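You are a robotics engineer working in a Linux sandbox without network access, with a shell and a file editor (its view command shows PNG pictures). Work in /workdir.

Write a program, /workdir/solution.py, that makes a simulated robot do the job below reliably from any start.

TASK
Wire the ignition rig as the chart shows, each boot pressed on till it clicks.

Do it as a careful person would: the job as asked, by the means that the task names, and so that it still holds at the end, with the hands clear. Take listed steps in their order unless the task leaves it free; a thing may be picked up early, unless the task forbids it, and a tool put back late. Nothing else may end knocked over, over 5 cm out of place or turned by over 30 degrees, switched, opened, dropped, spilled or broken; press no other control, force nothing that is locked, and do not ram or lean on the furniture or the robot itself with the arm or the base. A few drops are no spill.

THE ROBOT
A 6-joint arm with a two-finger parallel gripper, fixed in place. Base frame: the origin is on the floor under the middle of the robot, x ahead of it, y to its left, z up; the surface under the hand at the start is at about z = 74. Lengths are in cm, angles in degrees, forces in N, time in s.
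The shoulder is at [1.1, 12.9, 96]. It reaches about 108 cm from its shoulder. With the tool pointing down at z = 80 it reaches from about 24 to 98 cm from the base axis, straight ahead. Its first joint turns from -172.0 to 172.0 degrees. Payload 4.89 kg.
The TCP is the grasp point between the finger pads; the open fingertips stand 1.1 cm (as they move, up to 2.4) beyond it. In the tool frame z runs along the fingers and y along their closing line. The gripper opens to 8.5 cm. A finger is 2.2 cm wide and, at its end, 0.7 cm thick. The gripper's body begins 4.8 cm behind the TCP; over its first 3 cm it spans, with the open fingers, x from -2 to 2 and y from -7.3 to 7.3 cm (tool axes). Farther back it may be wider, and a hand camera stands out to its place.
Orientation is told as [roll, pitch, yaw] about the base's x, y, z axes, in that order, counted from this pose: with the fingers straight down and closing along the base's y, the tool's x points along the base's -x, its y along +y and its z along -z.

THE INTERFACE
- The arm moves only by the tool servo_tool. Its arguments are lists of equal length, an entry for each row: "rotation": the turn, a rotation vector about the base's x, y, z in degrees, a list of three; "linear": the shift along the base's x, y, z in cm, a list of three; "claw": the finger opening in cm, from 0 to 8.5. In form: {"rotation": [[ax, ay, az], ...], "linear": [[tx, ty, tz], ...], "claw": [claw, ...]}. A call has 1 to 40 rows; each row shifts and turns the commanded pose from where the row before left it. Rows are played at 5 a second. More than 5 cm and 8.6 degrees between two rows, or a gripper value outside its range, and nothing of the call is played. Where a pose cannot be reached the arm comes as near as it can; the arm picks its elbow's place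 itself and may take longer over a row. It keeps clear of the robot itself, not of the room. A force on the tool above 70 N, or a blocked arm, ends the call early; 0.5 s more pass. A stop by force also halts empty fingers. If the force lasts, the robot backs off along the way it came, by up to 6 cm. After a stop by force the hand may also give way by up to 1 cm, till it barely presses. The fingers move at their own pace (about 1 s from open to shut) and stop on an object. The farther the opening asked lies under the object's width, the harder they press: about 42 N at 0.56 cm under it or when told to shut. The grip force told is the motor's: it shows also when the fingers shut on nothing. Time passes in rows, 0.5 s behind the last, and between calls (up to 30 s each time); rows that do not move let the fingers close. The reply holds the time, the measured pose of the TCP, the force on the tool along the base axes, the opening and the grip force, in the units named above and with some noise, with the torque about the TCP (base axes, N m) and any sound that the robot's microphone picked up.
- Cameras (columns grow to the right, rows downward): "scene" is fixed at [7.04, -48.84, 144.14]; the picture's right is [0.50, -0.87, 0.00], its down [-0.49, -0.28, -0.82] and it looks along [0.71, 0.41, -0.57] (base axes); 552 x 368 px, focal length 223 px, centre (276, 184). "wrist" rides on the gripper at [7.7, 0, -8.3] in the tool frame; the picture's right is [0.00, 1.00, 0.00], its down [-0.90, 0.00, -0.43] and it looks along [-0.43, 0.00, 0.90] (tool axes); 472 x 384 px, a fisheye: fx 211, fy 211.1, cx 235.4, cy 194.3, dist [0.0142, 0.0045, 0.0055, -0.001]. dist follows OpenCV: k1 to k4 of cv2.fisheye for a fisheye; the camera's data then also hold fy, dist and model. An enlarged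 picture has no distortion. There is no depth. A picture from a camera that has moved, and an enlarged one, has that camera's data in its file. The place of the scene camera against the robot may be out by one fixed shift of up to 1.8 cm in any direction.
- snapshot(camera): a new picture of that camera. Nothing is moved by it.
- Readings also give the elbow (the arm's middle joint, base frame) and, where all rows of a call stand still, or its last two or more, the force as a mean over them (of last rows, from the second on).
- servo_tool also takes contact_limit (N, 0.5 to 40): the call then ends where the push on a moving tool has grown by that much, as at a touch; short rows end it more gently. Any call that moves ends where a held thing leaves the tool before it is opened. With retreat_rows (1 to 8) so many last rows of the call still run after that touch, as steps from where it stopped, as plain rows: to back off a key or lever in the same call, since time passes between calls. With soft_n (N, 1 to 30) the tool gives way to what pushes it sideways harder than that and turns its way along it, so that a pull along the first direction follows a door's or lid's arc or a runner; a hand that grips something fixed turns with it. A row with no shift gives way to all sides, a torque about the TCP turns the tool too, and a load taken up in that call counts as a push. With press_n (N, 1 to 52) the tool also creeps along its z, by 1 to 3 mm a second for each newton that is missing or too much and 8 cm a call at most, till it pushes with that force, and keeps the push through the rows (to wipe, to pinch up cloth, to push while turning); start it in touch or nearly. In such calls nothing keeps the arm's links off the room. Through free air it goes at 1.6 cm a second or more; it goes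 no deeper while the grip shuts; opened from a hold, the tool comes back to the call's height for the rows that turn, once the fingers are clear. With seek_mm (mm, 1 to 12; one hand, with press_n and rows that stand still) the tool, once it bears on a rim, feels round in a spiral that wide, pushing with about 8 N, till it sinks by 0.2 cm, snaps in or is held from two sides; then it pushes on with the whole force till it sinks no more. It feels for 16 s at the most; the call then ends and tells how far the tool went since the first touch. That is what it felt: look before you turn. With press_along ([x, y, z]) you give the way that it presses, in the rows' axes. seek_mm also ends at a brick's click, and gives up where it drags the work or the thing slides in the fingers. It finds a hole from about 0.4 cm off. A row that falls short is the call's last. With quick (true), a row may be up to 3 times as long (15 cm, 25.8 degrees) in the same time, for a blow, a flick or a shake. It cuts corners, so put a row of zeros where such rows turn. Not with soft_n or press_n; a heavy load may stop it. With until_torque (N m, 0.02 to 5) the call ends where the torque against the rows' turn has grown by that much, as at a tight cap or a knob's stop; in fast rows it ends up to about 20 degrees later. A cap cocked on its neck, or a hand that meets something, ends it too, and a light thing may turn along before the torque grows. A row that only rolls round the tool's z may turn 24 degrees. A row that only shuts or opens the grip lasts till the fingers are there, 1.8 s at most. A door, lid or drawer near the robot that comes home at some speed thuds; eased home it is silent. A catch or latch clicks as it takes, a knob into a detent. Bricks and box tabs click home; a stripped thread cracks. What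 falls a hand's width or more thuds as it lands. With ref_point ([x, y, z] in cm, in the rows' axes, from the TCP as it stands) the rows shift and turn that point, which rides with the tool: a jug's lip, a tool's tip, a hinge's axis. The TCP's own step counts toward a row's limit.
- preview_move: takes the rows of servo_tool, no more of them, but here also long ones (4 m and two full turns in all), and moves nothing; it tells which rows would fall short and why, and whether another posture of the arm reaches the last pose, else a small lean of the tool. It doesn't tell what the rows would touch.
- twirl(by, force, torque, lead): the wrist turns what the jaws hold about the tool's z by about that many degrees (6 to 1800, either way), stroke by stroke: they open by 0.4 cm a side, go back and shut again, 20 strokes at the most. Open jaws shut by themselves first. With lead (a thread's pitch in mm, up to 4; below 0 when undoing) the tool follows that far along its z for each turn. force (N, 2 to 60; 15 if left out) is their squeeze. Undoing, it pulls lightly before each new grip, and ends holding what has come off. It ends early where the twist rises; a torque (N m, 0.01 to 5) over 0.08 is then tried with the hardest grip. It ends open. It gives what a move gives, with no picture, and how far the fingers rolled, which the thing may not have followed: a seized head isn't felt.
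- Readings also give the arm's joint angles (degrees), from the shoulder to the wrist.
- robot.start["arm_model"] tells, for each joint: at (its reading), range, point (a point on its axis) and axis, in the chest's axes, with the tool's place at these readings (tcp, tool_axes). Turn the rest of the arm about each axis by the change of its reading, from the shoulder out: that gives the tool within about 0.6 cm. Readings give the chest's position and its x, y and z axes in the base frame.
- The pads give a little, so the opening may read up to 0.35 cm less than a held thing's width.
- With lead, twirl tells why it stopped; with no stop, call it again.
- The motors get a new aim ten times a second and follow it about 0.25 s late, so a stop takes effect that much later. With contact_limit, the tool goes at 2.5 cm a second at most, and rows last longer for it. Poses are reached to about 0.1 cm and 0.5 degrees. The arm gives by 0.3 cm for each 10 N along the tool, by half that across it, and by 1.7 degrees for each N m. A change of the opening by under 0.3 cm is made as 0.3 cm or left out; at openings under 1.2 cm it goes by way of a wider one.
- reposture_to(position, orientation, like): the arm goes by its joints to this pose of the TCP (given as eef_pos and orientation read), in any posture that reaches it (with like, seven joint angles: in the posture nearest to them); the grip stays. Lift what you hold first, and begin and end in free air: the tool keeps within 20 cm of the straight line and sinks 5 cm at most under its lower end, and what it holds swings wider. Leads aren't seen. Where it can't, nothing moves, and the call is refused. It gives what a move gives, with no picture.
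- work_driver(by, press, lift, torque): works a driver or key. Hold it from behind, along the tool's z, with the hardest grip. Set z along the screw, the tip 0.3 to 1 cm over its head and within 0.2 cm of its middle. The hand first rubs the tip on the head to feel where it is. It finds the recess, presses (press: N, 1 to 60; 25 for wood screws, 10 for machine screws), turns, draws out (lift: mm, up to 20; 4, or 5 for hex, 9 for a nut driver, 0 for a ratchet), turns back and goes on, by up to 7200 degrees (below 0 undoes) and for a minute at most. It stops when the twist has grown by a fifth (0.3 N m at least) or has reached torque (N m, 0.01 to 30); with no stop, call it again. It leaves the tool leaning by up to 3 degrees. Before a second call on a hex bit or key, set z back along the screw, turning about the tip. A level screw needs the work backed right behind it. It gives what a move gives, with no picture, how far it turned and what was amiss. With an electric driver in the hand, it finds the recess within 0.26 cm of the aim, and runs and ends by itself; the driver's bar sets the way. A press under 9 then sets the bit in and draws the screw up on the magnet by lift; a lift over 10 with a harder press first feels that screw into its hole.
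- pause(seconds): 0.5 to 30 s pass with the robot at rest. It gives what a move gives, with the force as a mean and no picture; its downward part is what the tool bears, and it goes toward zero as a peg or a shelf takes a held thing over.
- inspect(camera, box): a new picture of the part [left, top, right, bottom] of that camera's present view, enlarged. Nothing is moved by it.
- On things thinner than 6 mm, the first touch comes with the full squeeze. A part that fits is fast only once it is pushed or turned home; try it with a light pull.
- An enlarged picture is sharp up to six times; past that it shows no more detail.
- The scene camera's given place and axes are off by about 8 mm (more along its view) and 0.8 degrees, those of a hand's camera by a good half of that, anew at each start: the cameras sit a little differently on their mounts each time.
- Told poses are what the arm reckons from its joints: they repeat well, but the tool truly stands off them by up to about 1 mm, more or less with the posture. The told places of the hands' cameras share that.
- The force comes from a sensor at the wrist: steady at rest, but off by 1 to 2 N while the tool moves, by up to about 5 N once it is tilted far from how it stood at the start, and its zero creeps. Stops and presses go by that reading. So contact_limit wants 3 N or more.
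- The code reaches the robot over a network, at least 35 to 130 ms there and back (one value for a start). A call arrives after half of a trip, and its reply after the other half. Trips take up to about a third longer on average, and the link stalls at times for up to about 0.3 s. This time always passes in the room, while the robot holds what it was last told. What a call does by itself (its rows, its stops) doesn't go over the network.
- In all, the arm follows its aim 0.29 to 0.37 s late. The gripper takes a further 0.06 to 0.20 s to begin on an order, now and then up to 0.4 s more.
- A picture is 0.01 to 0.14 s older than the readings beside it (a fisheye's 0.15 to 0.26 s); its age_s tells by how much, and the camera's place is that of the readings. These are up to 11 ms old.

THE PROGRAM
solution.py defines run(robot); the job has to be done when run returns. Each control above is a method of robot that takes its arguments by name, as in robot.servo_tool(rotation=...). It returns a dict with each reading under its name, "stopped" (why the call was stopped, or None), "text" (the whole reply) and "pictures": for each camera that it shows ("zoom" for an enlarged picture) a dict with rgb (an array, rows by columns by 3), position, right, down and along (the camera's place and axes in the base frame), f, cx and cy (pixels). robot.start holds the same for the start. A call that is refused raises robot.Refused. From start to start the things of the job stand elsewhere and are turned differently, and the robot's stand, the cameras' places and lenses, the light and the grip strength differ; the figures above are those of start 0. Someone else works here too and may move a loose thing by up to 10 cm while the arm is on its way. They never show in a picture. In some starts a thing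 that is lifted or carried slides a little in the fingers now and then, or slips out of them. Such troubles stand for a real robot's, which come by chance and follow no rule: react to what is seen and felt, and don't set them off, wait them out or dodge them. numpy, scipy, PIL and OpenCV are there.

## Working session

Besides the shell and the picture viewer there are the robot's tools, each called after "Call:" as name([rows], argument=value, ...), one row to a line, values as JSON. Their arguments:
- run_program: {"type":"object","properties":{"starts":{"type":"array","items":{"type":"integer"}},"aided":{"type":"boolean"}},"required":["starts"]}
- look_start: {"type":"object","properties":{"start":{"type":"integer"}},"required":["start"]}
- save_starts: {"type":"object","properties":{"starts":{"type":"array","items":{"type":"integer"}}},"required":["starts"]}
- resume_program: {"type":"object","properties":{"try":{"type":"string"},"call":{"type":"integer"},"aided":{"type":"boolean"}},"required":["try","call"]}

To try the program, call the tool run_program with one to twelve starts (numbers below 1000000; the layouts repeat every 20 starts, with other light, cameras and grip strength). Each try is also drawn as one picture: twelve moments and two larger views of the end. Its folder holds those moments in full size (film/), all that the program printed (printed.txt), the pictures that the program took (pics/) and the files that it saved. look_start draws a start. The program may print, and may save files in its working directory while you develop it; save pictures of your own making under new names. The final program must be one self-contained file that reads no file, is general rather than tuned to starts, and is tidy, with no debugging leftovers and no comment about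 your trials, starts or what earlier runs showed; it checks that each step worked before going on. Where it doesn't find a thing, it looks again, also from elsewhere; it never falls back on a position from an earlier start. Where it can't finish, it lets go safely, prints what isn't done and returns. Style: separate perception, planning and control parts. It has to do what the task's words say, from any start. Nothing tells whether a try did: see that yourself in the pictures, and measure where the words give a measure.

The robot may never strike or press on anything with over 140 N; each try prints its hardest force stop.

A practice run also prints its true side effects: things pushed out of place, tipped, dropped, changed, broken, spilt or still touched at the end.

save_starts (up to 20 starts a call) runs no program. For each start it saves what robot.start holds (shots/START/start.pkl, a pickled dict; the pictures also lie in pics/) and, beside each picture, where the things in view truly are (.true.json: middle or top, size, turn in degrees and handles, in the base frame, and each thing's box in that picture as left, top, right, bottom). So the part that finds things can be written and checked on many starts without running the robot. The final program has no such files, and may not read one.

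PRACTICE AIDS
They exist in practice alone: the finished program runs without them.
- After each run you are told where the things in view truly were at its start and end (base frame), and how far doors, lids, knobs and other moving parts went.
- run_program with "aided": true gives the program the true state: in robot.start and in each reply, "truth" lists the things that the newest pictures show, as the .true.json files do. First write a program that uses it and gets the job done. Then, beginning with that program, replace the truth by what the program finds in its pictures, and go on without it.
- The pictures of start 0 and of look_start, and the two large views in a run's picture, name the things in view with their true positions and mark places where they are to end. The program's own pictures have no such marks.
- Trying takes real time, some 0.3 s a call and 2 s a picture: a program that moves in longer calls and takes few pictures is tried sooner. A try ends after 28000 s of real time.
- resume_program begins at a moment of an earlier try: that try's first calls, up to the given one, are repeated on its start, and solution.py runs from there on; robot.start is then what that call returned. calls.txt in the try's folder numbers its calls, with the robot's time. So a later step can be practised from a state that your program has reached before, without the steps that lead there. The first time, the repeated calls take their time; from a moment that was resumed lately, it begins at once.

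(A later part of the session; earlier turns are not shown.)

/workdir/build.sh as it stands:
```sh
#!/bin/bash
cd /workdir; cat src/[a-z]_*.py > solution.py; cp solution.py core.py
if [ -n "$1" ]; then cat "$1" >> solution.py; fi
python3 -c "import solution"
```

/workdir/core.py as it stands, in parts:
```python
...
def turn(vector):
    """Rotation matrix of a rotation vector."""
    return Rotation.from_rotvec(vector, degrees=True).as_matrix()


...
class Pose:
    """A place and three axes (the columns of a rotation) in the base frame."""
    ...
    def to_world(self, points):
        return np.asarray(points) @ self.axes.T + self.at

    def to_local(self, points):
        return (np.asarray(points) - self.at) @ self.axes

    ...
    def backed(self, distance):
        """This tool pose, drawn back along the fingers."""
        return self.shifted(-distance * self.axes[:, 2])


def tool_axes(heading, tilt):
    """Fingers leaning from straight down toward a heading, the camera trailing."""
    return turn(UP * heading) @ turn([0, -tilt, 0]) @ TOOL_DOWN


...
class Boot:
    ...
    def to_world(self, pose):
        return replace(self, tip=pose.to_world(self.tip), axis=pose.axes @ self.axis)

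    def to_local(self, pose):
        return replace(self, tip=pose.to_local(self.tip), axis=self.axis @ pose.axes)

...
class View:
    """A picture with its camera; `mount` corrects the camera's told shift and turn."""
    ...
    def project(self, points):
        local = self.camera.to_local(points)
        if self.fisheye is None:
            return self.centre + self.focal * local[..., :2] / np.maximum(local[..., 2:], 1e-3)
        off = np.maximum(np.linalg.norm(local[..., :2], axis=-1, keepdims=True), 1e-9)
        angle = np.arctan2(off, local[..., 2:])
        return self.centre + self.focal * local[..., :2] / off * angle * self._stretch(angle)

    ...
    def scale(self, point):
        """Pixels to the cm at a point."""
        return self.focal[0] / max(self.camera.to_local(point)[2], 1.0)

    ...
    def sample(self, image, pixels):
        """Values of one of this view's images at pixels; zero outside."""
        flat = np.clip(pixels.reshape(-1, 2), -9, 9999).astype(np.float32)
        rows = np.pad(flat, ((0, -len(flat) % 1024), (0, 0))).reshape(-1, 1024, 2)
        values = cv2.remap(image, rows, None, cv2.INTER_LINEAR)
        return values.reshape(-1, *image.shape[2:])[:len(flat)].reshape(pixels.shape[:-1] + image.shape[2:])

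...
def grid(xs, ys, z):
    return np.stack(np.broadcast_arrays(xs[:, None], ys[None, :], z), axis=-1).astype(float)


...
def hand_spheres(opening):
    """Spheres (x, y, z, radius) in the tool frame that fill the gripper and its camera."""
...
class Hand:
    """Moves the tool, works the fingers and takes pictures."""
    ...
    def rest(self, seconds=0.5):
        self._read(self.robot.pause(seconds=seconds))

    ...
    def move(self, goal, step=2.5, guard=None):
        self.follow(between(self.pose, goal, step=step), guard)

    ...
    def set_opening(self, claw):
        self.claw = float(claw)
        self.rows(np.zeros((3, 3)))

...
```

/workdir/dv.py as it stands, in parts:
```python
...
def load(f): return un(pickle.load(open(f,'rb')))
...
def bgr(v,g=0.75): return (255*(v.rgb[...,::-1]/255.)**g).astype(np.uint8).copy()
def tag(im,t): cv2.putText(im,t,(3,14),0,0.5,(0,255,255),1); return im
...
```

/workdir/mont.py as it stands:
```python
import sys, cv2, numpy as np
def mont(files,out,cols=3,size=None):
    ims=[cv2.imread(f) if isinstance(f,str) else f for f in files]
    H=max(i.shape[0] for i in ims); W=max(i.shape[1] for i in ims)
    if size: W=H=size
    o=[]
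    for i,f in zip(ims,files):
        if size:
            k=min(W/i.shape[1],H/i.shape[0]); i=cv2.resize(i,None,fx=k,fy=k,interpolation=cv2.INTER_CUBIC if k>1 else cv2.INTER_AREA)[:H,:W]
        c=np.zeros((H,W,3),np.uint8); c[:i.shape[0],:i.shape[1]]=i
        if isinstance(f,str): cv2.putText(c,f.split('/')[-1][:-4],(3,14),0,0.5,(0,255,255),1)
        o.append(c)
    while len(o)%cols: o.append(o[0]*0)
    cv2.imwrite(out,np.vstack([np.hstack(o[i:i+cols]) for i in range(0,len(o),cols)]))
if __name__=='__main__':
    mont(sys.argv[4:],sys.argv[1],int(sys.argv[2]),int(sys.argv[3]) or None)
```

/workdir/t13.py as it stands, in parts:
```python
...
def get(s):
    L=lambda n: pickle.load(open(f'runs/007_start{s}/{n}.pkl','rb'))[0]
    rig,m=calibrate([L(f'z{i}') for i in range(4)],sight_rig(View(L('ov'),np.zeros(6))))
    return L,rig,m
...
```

View /workdir/v/a.png

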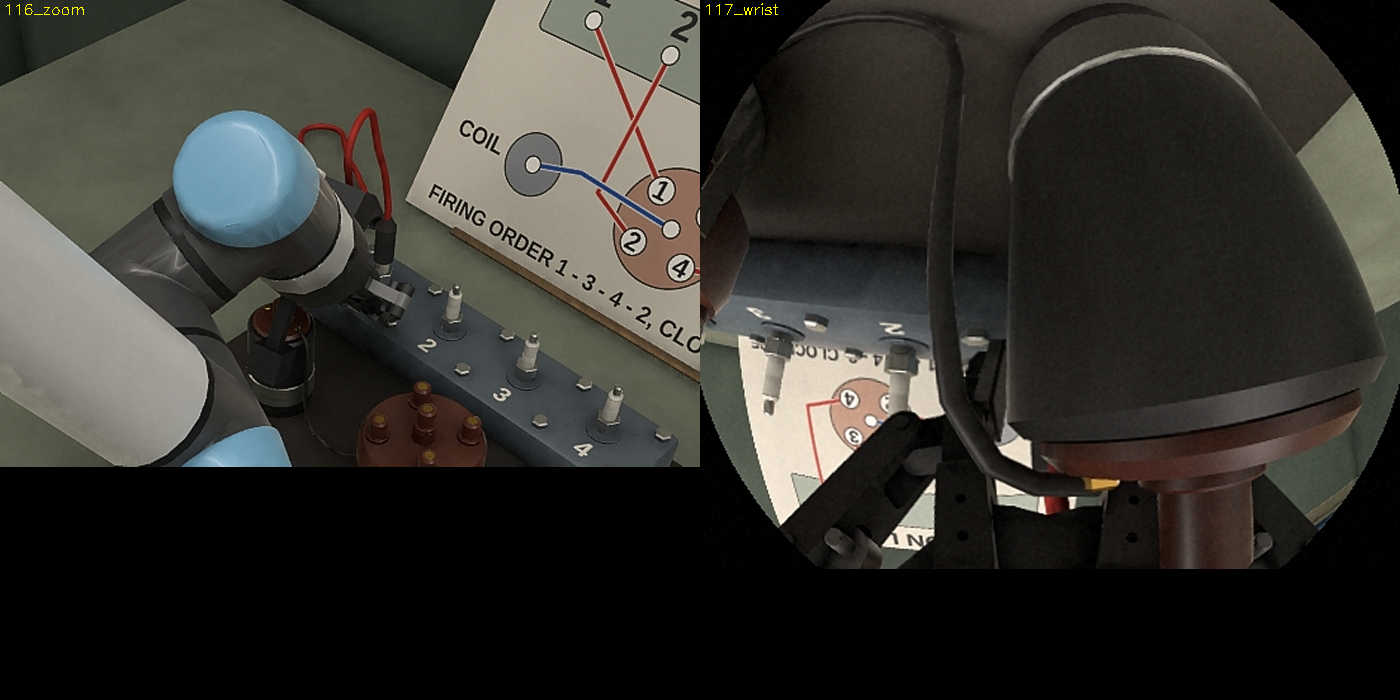

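```bash
cd /workdir && cat > dev_peek.py <<'E'

def run(robot):
    import pickle
    hand = Hand(robot); hand.set_opening(3.3)
    out = []
    for h in (120, 30):
        goal = Pose(np.array([45.0, -27, 112]), tool_axes(h, 0))
        hand.move(goal, step=4); hand.rest()
        s = robot.snapshot(camera="scene")["pictures"]["scene"]
        v = View(s, np.zeros(6)); p = v.project(hand.pose.at + [0, 0, 10])
        z = robot.inspect(camera="scene", box=[int(p[0]-75), int(p[1]-75), int(p[0]+75), int(p[1]+75)])["pictures"]["zoom"]
        out.append((z, hand.pose.at, hand.pose.axes))
    pickle.dump(out, open('side.pkl', 'wb'))
E
./build.sh dev_peek.py
```

```text
(no output)
```

Call:
resume_program(try="runs/013_start4", call=3)

```text
start 4: the program crashed; ended at 4 s after 0 calls; force stops 0; side effects: none; picture: runs/017_start4/film.png
truly, at the start (base frame, cm): blue coil lead middle [60.3, 12.9, 74.4]; short tower boot middle [59.8, 3.8, 74.9], turned -69.0 degrees; short tower boot middle [64.1, 4.6, 74.9], turned -98.0 degrees; red plug lead middle [80.4, 17.9, 74.4]; short tower boot middle [74.3, 10.8, 74.9], turned -112.0 degrees; long plug boot middle [78.4, 9.2, 74.8], turned -118.0 degrees; red plug lead middle [97.0, 15.3, 74.4]; short tower boot middle [90.3, 8.8, 74.9], turned -117.0 degrees; long plug boot middle [94.3, 6.8, 74.8], turned -123.0 degrees; red plug lead middle [60.3, -45.4, 74.4]; short tower boot middle [56.7, -36.9, 74.9], turned -76.0 degrees; long plug boot middle [61.1, -36.6, 74.8], turned -29.0 degrees; red plug lead middle [90.2, -48.3, 74.4]; short tower boot middle [87.9, -39.3, 74.9], turned -84.0 degrees; long plug boot middle [92.3, -39.7, 74.8], turned -38.0 degrees
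truly, at the end (base frame, cm): blue coil lead middle [60.3, 12.9, 74.4]; short tower boot middle [59.8, 3.8, 74.9], turned -69.0 degrees; short tower boot middle [64.1, 4.6, 74.9], turned -98.0 degrees; red plug lead middle [80.4, 17.9, 74.4]; short tower boot middle [74.3, 10.8, 74.9], turned -112.0 degrees; long plug boot middle [78.4, 9.2, 74.8], turned -118.0 degrees; red plug lead middle [97.0, 15.3, 74.4]; short tower boot middle [90.3, 8.8, 74.9], turned -117.0 degrees; long plug boot middle [94.3, 6.8, 74.8], turned -123.0 degrees; red plug lead middle [60.3, -45.4, 74.4]; short tower boot middle [56.7, -36.9, 74.9], turned -76.0 degrees; long plug boot middle [61.1, -36.6, 74.8], turned -29.0 degrees; red plug lead middle [90.2, -48.3, 74.4]; short tower boot middle [87.9, -39.3, 74.9], turned -84.0 degrees; long plug boot middle [92.3, -39.7, 74.8], turned -38.0 degrees
Traceback (most recent call last):
  File "solution.py", line 1371, in run
    hand = Hand(robot); hand.set_opening(3.3)
  File "solution.py", line 1103, in __init__
    self.lens = robot.start["pictures"]["wrist"]
                ~~~~~~~~~~~~~~~~~~~~~~~^^^^^^^^^
KeyError: 'wrist'
```

```bash
cd /workdir && sed -i 's/    import pickle$/    import pickle; robot.start["pictures"] = robot.snapshot(camera="wrist")["pictures"]/' dev_peek.py && ./build.sh dev_peek.py
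```

```text
(no output)
```

Call:
resume_program(try="runs/013_start4", call=3)

```text
start 4: the program ran to its end; ended at 16 s after 10 calls; force stops 0; side effects: none; picture: runs/018_start4/film.png
truly, at the start (base frame, cm): blue coil lead middle [60.3, 12.9, 74.4]; short tower boot middle [59.8, 3.8, 74.9], turned -69.0 degrees; short tower boot middle [64.1, 4.6, 74.9], turned -98.0 degrees; red plug lead middle [80.4, 17.9, 74.4]; short tower boot middle [74.3, 10.8, 74.9], turned -112.0 degrees; long plug boot middle [78.4, 9.2, 74.8], turned -118.0 degrees; red plug lead middle [97.0, 15.3, 74.4]; short tower boot middle [90.3, 8.8, 74.9], turned -117.0 degrees; long plug boot middle [94.3, 6.8, 74.8], turned -123.0 degrees; red plug lead middle [60.3, -45.4, 74.4]; short tower boot middle [56.7, -36.9, 74.9], turned -76.0 degrees; long plug boot middle [61.1, -36.6, 74.8], turned -29.0 degrees; red plug lead middle [90.2, -48.3, 74.4]; short tower boot middle [87.9, -39.3, 74.9], turned -84.0 degrees; long plug boot middle [92.3, -39.7, 74.8], turned -38.0 degrees
truly, at the end (base frame, cm): blue coil lead middle [60.3, 12.9, 74.4]; short tower boot middle [59.8, 3.8, 74.9], turned -69.0 degrees; short tower boot middle [64.1, 4.6, 74.9], turned -98.0 degrees; red plug lead middle [97.0, 15.3, 74.4]; short tower boot middle [90.3, 8.8, 74.9], turned -117.0 degrees; long plug boot middle [94.3, 6.8, 74.8], turned -123.0 degrees; red plug lead middle [60.3, -45.4, 74.4]; short tower boot middle [56.7, -36.9, 74.9], turned -76.0 degrees; long plug boot middle [61.1, -36.6, 74.8], turned -29.0 degrees; red plug lead middle [90.2, -48.3, 74.4]; short tower boot middle [87.9, -39.3, 74.9], turned -84.0 degrees; long plug boot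 middle [92.3, -39.7, 74.8], turned -38.0 degrees
```

```bash
cd /workdir && cat > t22.py <<'E'
from dv import *
ims=[]
for z,at,axes in pickle.load(open('runs/018_start4/side.pkl','rb')):
    v=View(z,np.zeros(6)); tool=Pose(at,axes); im=cv2.resize(bgr(v,.55),None,fx=1.7,fy=1.7,interpolation=cv2.INTER_CUBIC)
    S=hand_spheres(3.3)
    for s in S[S[:,3]>.7]:
        c=tool.to_world(s[:3]); p=v.project(c)*1.7
        cv2.circle(im,tuple(p.astype(int)),int(s[3]*v.scale(c)*1.7),(0,255,0),1)
    ims.append(im)
cv2.imwrite('v/a.png',np.hstack(ims))
E
python3 t22.py
```

```text
(no output)
```

View /workdir/v/a.png

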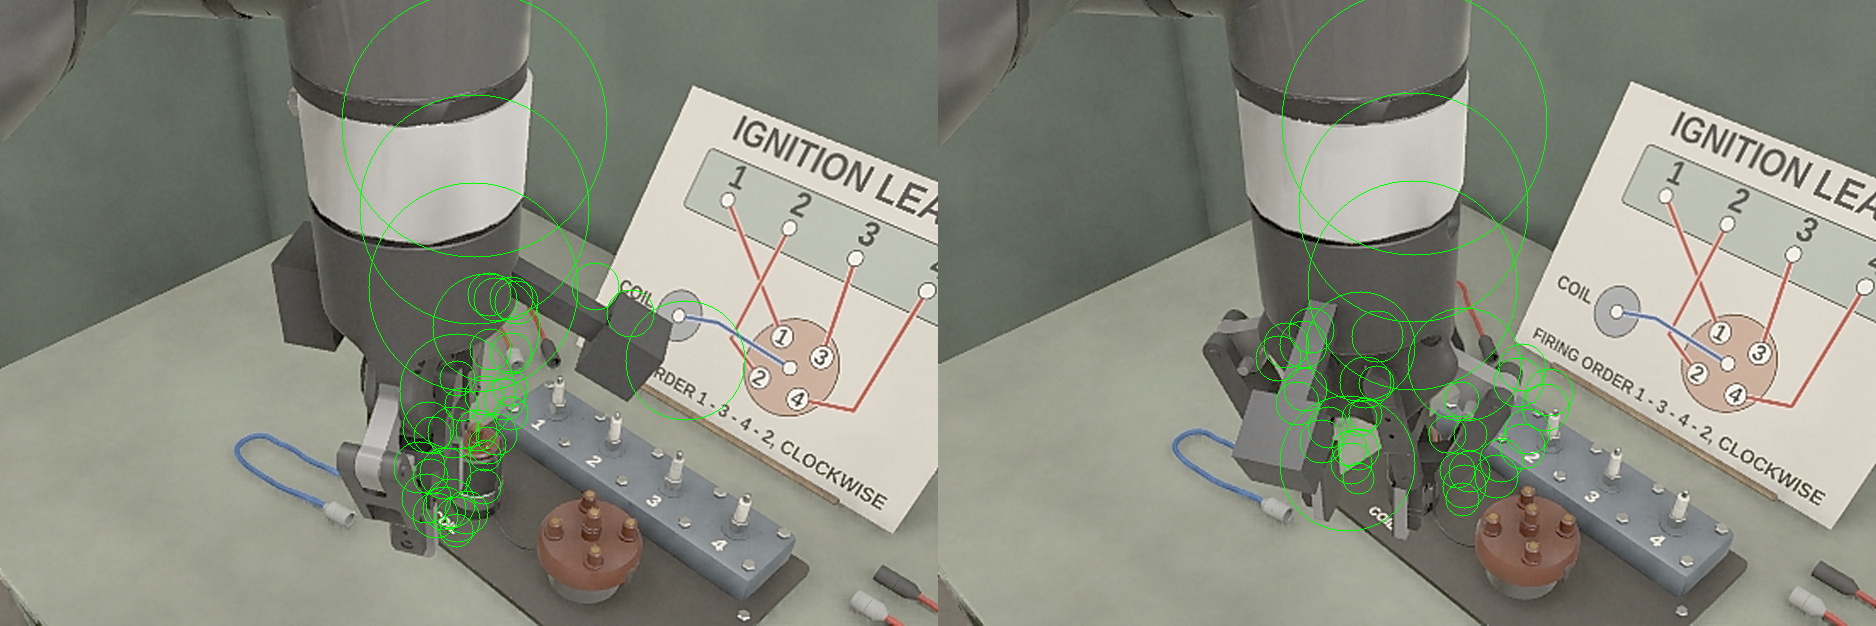

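```bash
cd /workdir && cat > dev_peek.py <<'E'

def run(robot):
    import pickle; robot.start["pictures"] = robot.snapshot(camera="wrist")["pictures"]
    hand = Hand(robot); hand.set_opening(3.3)
    out = []
    s = robot.snapshot(camera="scene")["pictures"]["scene"]
    v = View(s, np.zeros(6))
    for h in (120, 210):
        mid = v.camera.at + 50 * v.camera.axes[:, 2]
        axes = turn(v.camera.axes[:, 0] * -34.7) @ tool_axes(h, 0)
        if abs(axes[:, 2] @ v.camera.axes[:, 2]) > 0.3: axes = turn(v.camera.axes[:, 0] * 34.7) @ tool_axes(h, 0)
        goal = Pose(mid + 9 * axes[:, 2], axes)
        try: hand.move(goal, step=4)
        except Setback as e: print(e)
        hand.rest()
        p = v.project(hand.pose.backed(9).at)
        z = robot.inspect(camera="scene", box=[int(p[0]-65), int(p[1]-65), int(p[0]+65), int(p[1]+65)])["pictures"]["zoom"]
        out.append((z, hand.pose.at, hand.pose.axes))
    pickle.dump(out, open('side.pkl', 'wb'))
E
./build.sh dev_peek.py
```

```text
(no output)
```

Call:
resume_program(try="runs/013_start4", call=3)

```text
start 4: the program ran to its end; ended at 14 s after 9 calls; force stops 0; side effects: none; picture: runs/019_start4/film.png
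truly, at the start (base frame, cm): blue coil lead middle [60.3, 12.9, 74.4]; short tower boot middle [59.8, 3.8, 74.9], turned -69.0 degrees; short tower boot middle [64.1, 4.6, 74.9], turned -98.0 degrees; red plug lead middle [80.4, 17.9, 74.4]; short tower boot middle [74.3, 10.8, 74.9], turned -112.0 degrees; long plug boot middle [78.4, 9.2, 74.8], turned -118.0 degrees; red plug lead middle [97.0, 15.3, 74.4]; short tower boot middle [90.3, 8.8, 74.9], turned -117.0 degrees; long plug boot middle [94.3, 6.8, 74.8], turned -123.0 degrees; red plug lead middle [60.3, -45.4, 74.4]; short tower boot middle [56.7, -36.9, 74.9], turned -76.0 degrees; long plug boot middle [61.1, -36.6, 74.8], turned -29.0 degrees; red plug lead middle [90.2, -48.3, 74.4]; short tower boot middle [87.9, -39.3, 74.9], turned -84.0 degrees; long plug boot middle [92.3, -39.7, 74.8], turned -38.0 degrees
truly, at the end (base frame, cm): blue coil lead middle [60.3, 12.9, 74.4]; short tower boot middle [59.8, 3.8, 74.9], turned -69.0 degrees; red plug lead middle [97.0, 15.3, 74.4]; short tower boot middle [90.3, 8.8, 74.9], turned -117.0 degrees; long plug boot middle [94.3, 6.8, 74.8], turned -123.0 degrees; red plug lead middle [60.3, -45.4, 74.4]; short tower boot middle [56.7, -36.9, 74.9], turned -76.0 degrees; long plug boot middle [61.1, -36.6, 74.8], turned -29.0 degrees; red plug lead middle [90.2, -48.3, 74.4]; short tower boot middle [87.9, -39.3, 74.9], turned -84.0 degrees; long plug boot middle [92.3, -39.7, 74.8], turned -38.0 degrees
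```

```bash
cd /workdir && cat > t22.py <<'E'
from dv import *
ims=[]
for z,at,axes in pickle.load(open('runs/019_start4/side.pkl','rb')):
    v=View(z,np.zeros(6)); tool=Pose(at,axes); print(tool.to_local(v.camera.at), v.rgb.shape)
    e=tool.to_local(v.camera.at); k=0 if abs(e[1])>abs(e[0]) else 1
    a,b=np.meshgrid(np.arange(-13,13,1/30),np.arange(-20,5,1/30)); P=np.zeros(a.shape+(3,)); P[...,k]=a; P[...,2]=b
    im=v.sample(bgr(v,.5),v.project(tool.to_world(P))).copy()
    for x in range(-12,13,2):
        for zz in range(-20,5,2): cv2.circle(im,((x+13)*30,(zz+20)*30),2,(0,0,255) if x==0 or zz==0 else (0,255,0),-1)
    ims.append(im)
cv2.imwrite('v/a.png',np.hstack(ims))
E
python3 t22.py
```

```text
[ 12.9   46.73 -21.18] (368, 552, 3)
[  1.01  46.42 -25.51] (368, 552, 3)
```

View /workdir/v/a.png

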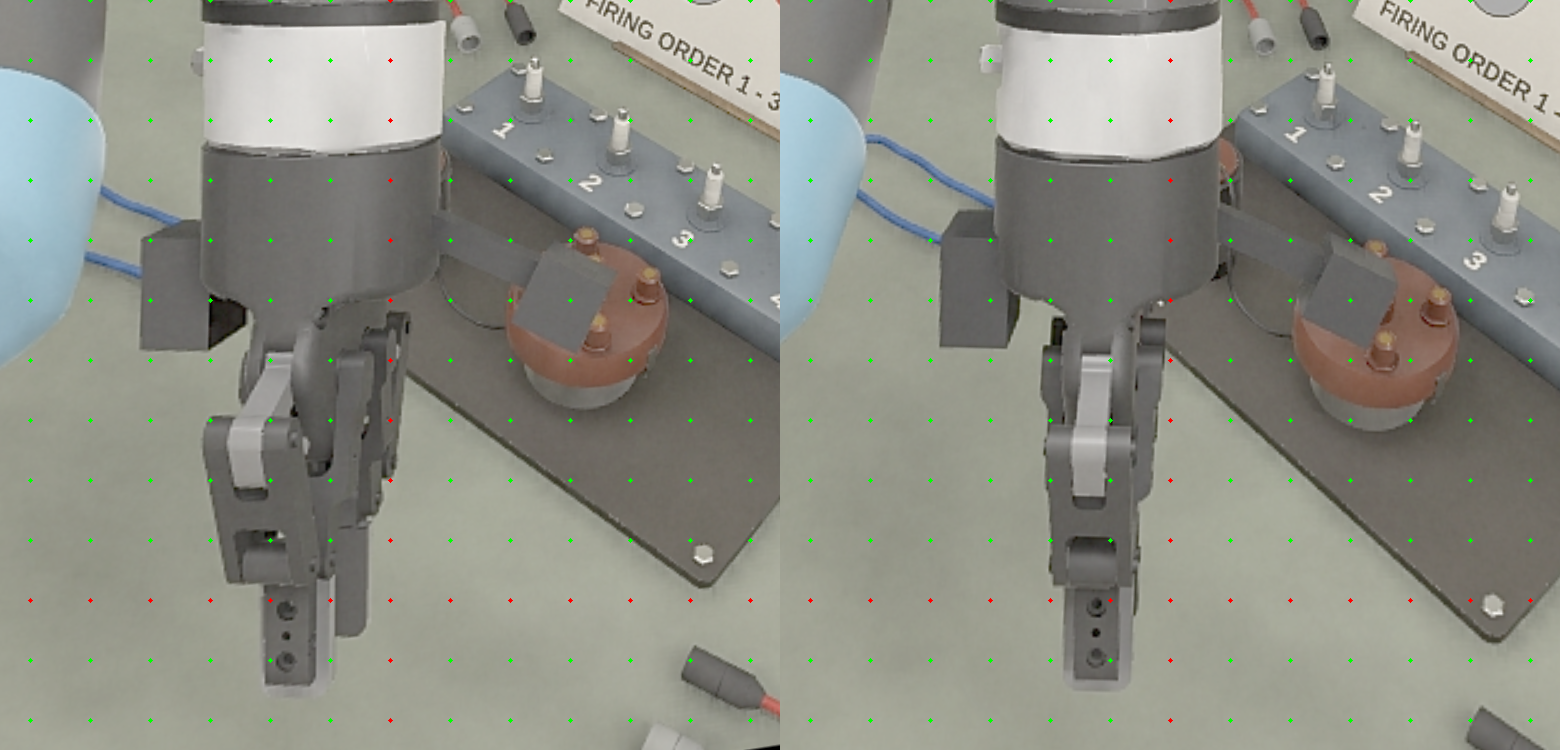

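```bash
cd /workdir
cat t13.py | head -30; ls runs/007_start1 | head -20
```

```text
from core import *
from mont import mont
import pickle
def get(s):
    L=lambda n: pickle.load(open(f'runs/007_start{s}/{n}.pkl','rb'))[0]
    rig,m=calibrate([L(f'z{i}') for i in range(4)],sight_rig(View(L('ov'),np.zeros(6))))
    return L,rig,m
if __name__=='__main__':
  ims=[]
  for s in [1,8,19,6]:
    L,rig,m=get(s)
    v=View(L('chart'),m)
    P=grid(np.arange(-22,22,0.05),np.arange(32,-2,-0.05),0.).transpose(1,0,2)
    ims.append(v.sample(v.rgb,v.project(rig.chart.to_world(P)))[...,::-1].copy())
  mont(ims,'v/a.png',2)
calls.txt
chart.pkl
chart.png
f0.pkl
f0.png
f1.pkl
f1.png
f2.pkl
f2.png
f3.pkl
f3.png
fL.pkl
fL.png
fR.pkl
fR.png
fc.pkl
fc.png
film
film.png
ov.pkl
```

```bash
cd /workdir && cat > t23.py <<'E'
from t13 import *
from dv import bgr,tag
ims=[]
for s in [1,2,3,8,14,18,10,19,6]:
    L,rig,m=get(s)
    parts=[]
    for n,ys in (('fL',np.arange(48,3.5,-0.12)),('fR',np.arange(3.5,-46,-0.12))):
        v=View(L(n),m)
        P=grid(np.arange(36,-28,-0.12),ys,0.3)
        parts.append(v.sample(bgr(v),v.project(rig.frame.to_world(P))))
    ims.append(tag(np.hstack(parts).copy(),f'{s} {rig.frame.at[:2].round()}'))
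mont([cv2.resize(i,None,fx=.8,fy=.8,interpolation=cv2.INTER_AREA) for i in ims],'v/a.png',3)
E
python3 t23.py
```

```text
Traceback (most recent call last):
  File "/workdir/t23.py", line 5, in <module>
    L,rig,m=get(s)
            ~~~^^^
  File "/workdir/t13.py", line 6, in get
    rig,m=calibrate([L(f'z{i}') for i in range(4)],sight_rig(View(L('ov'),np.zeros(6))))
    ^^^^^
TypeError: cannot unpack non-iterable NoneType object
```

View /workdir/v/a.png

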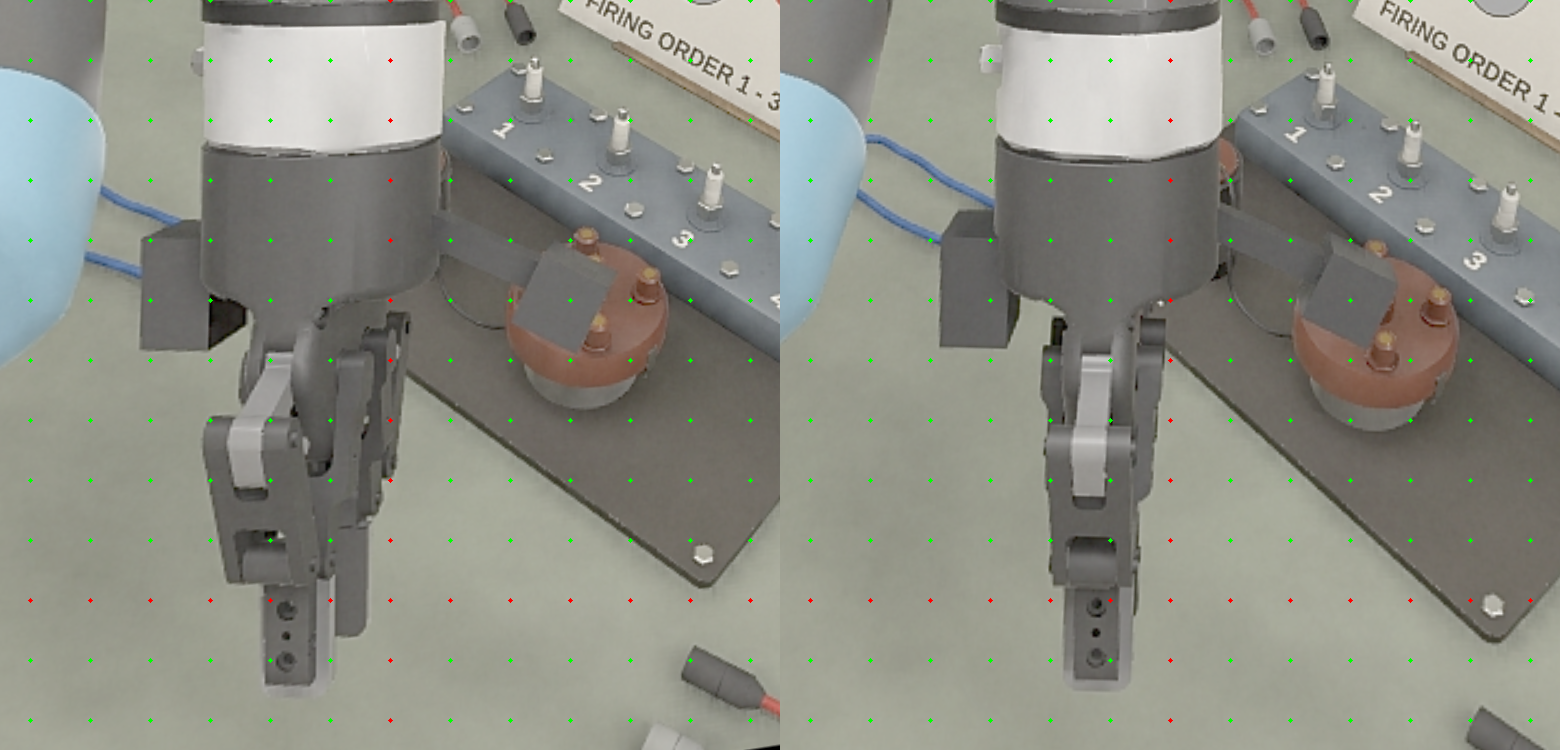

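```bash
cd /workdir && sed -i "s/    rig,m=calibrate(.*/    rig,m=sight_rig(View(L('ov'),np.zeros(6))),np.zeros(6)/" t13.py && python3 t23.py
```

```text
(no output)
```

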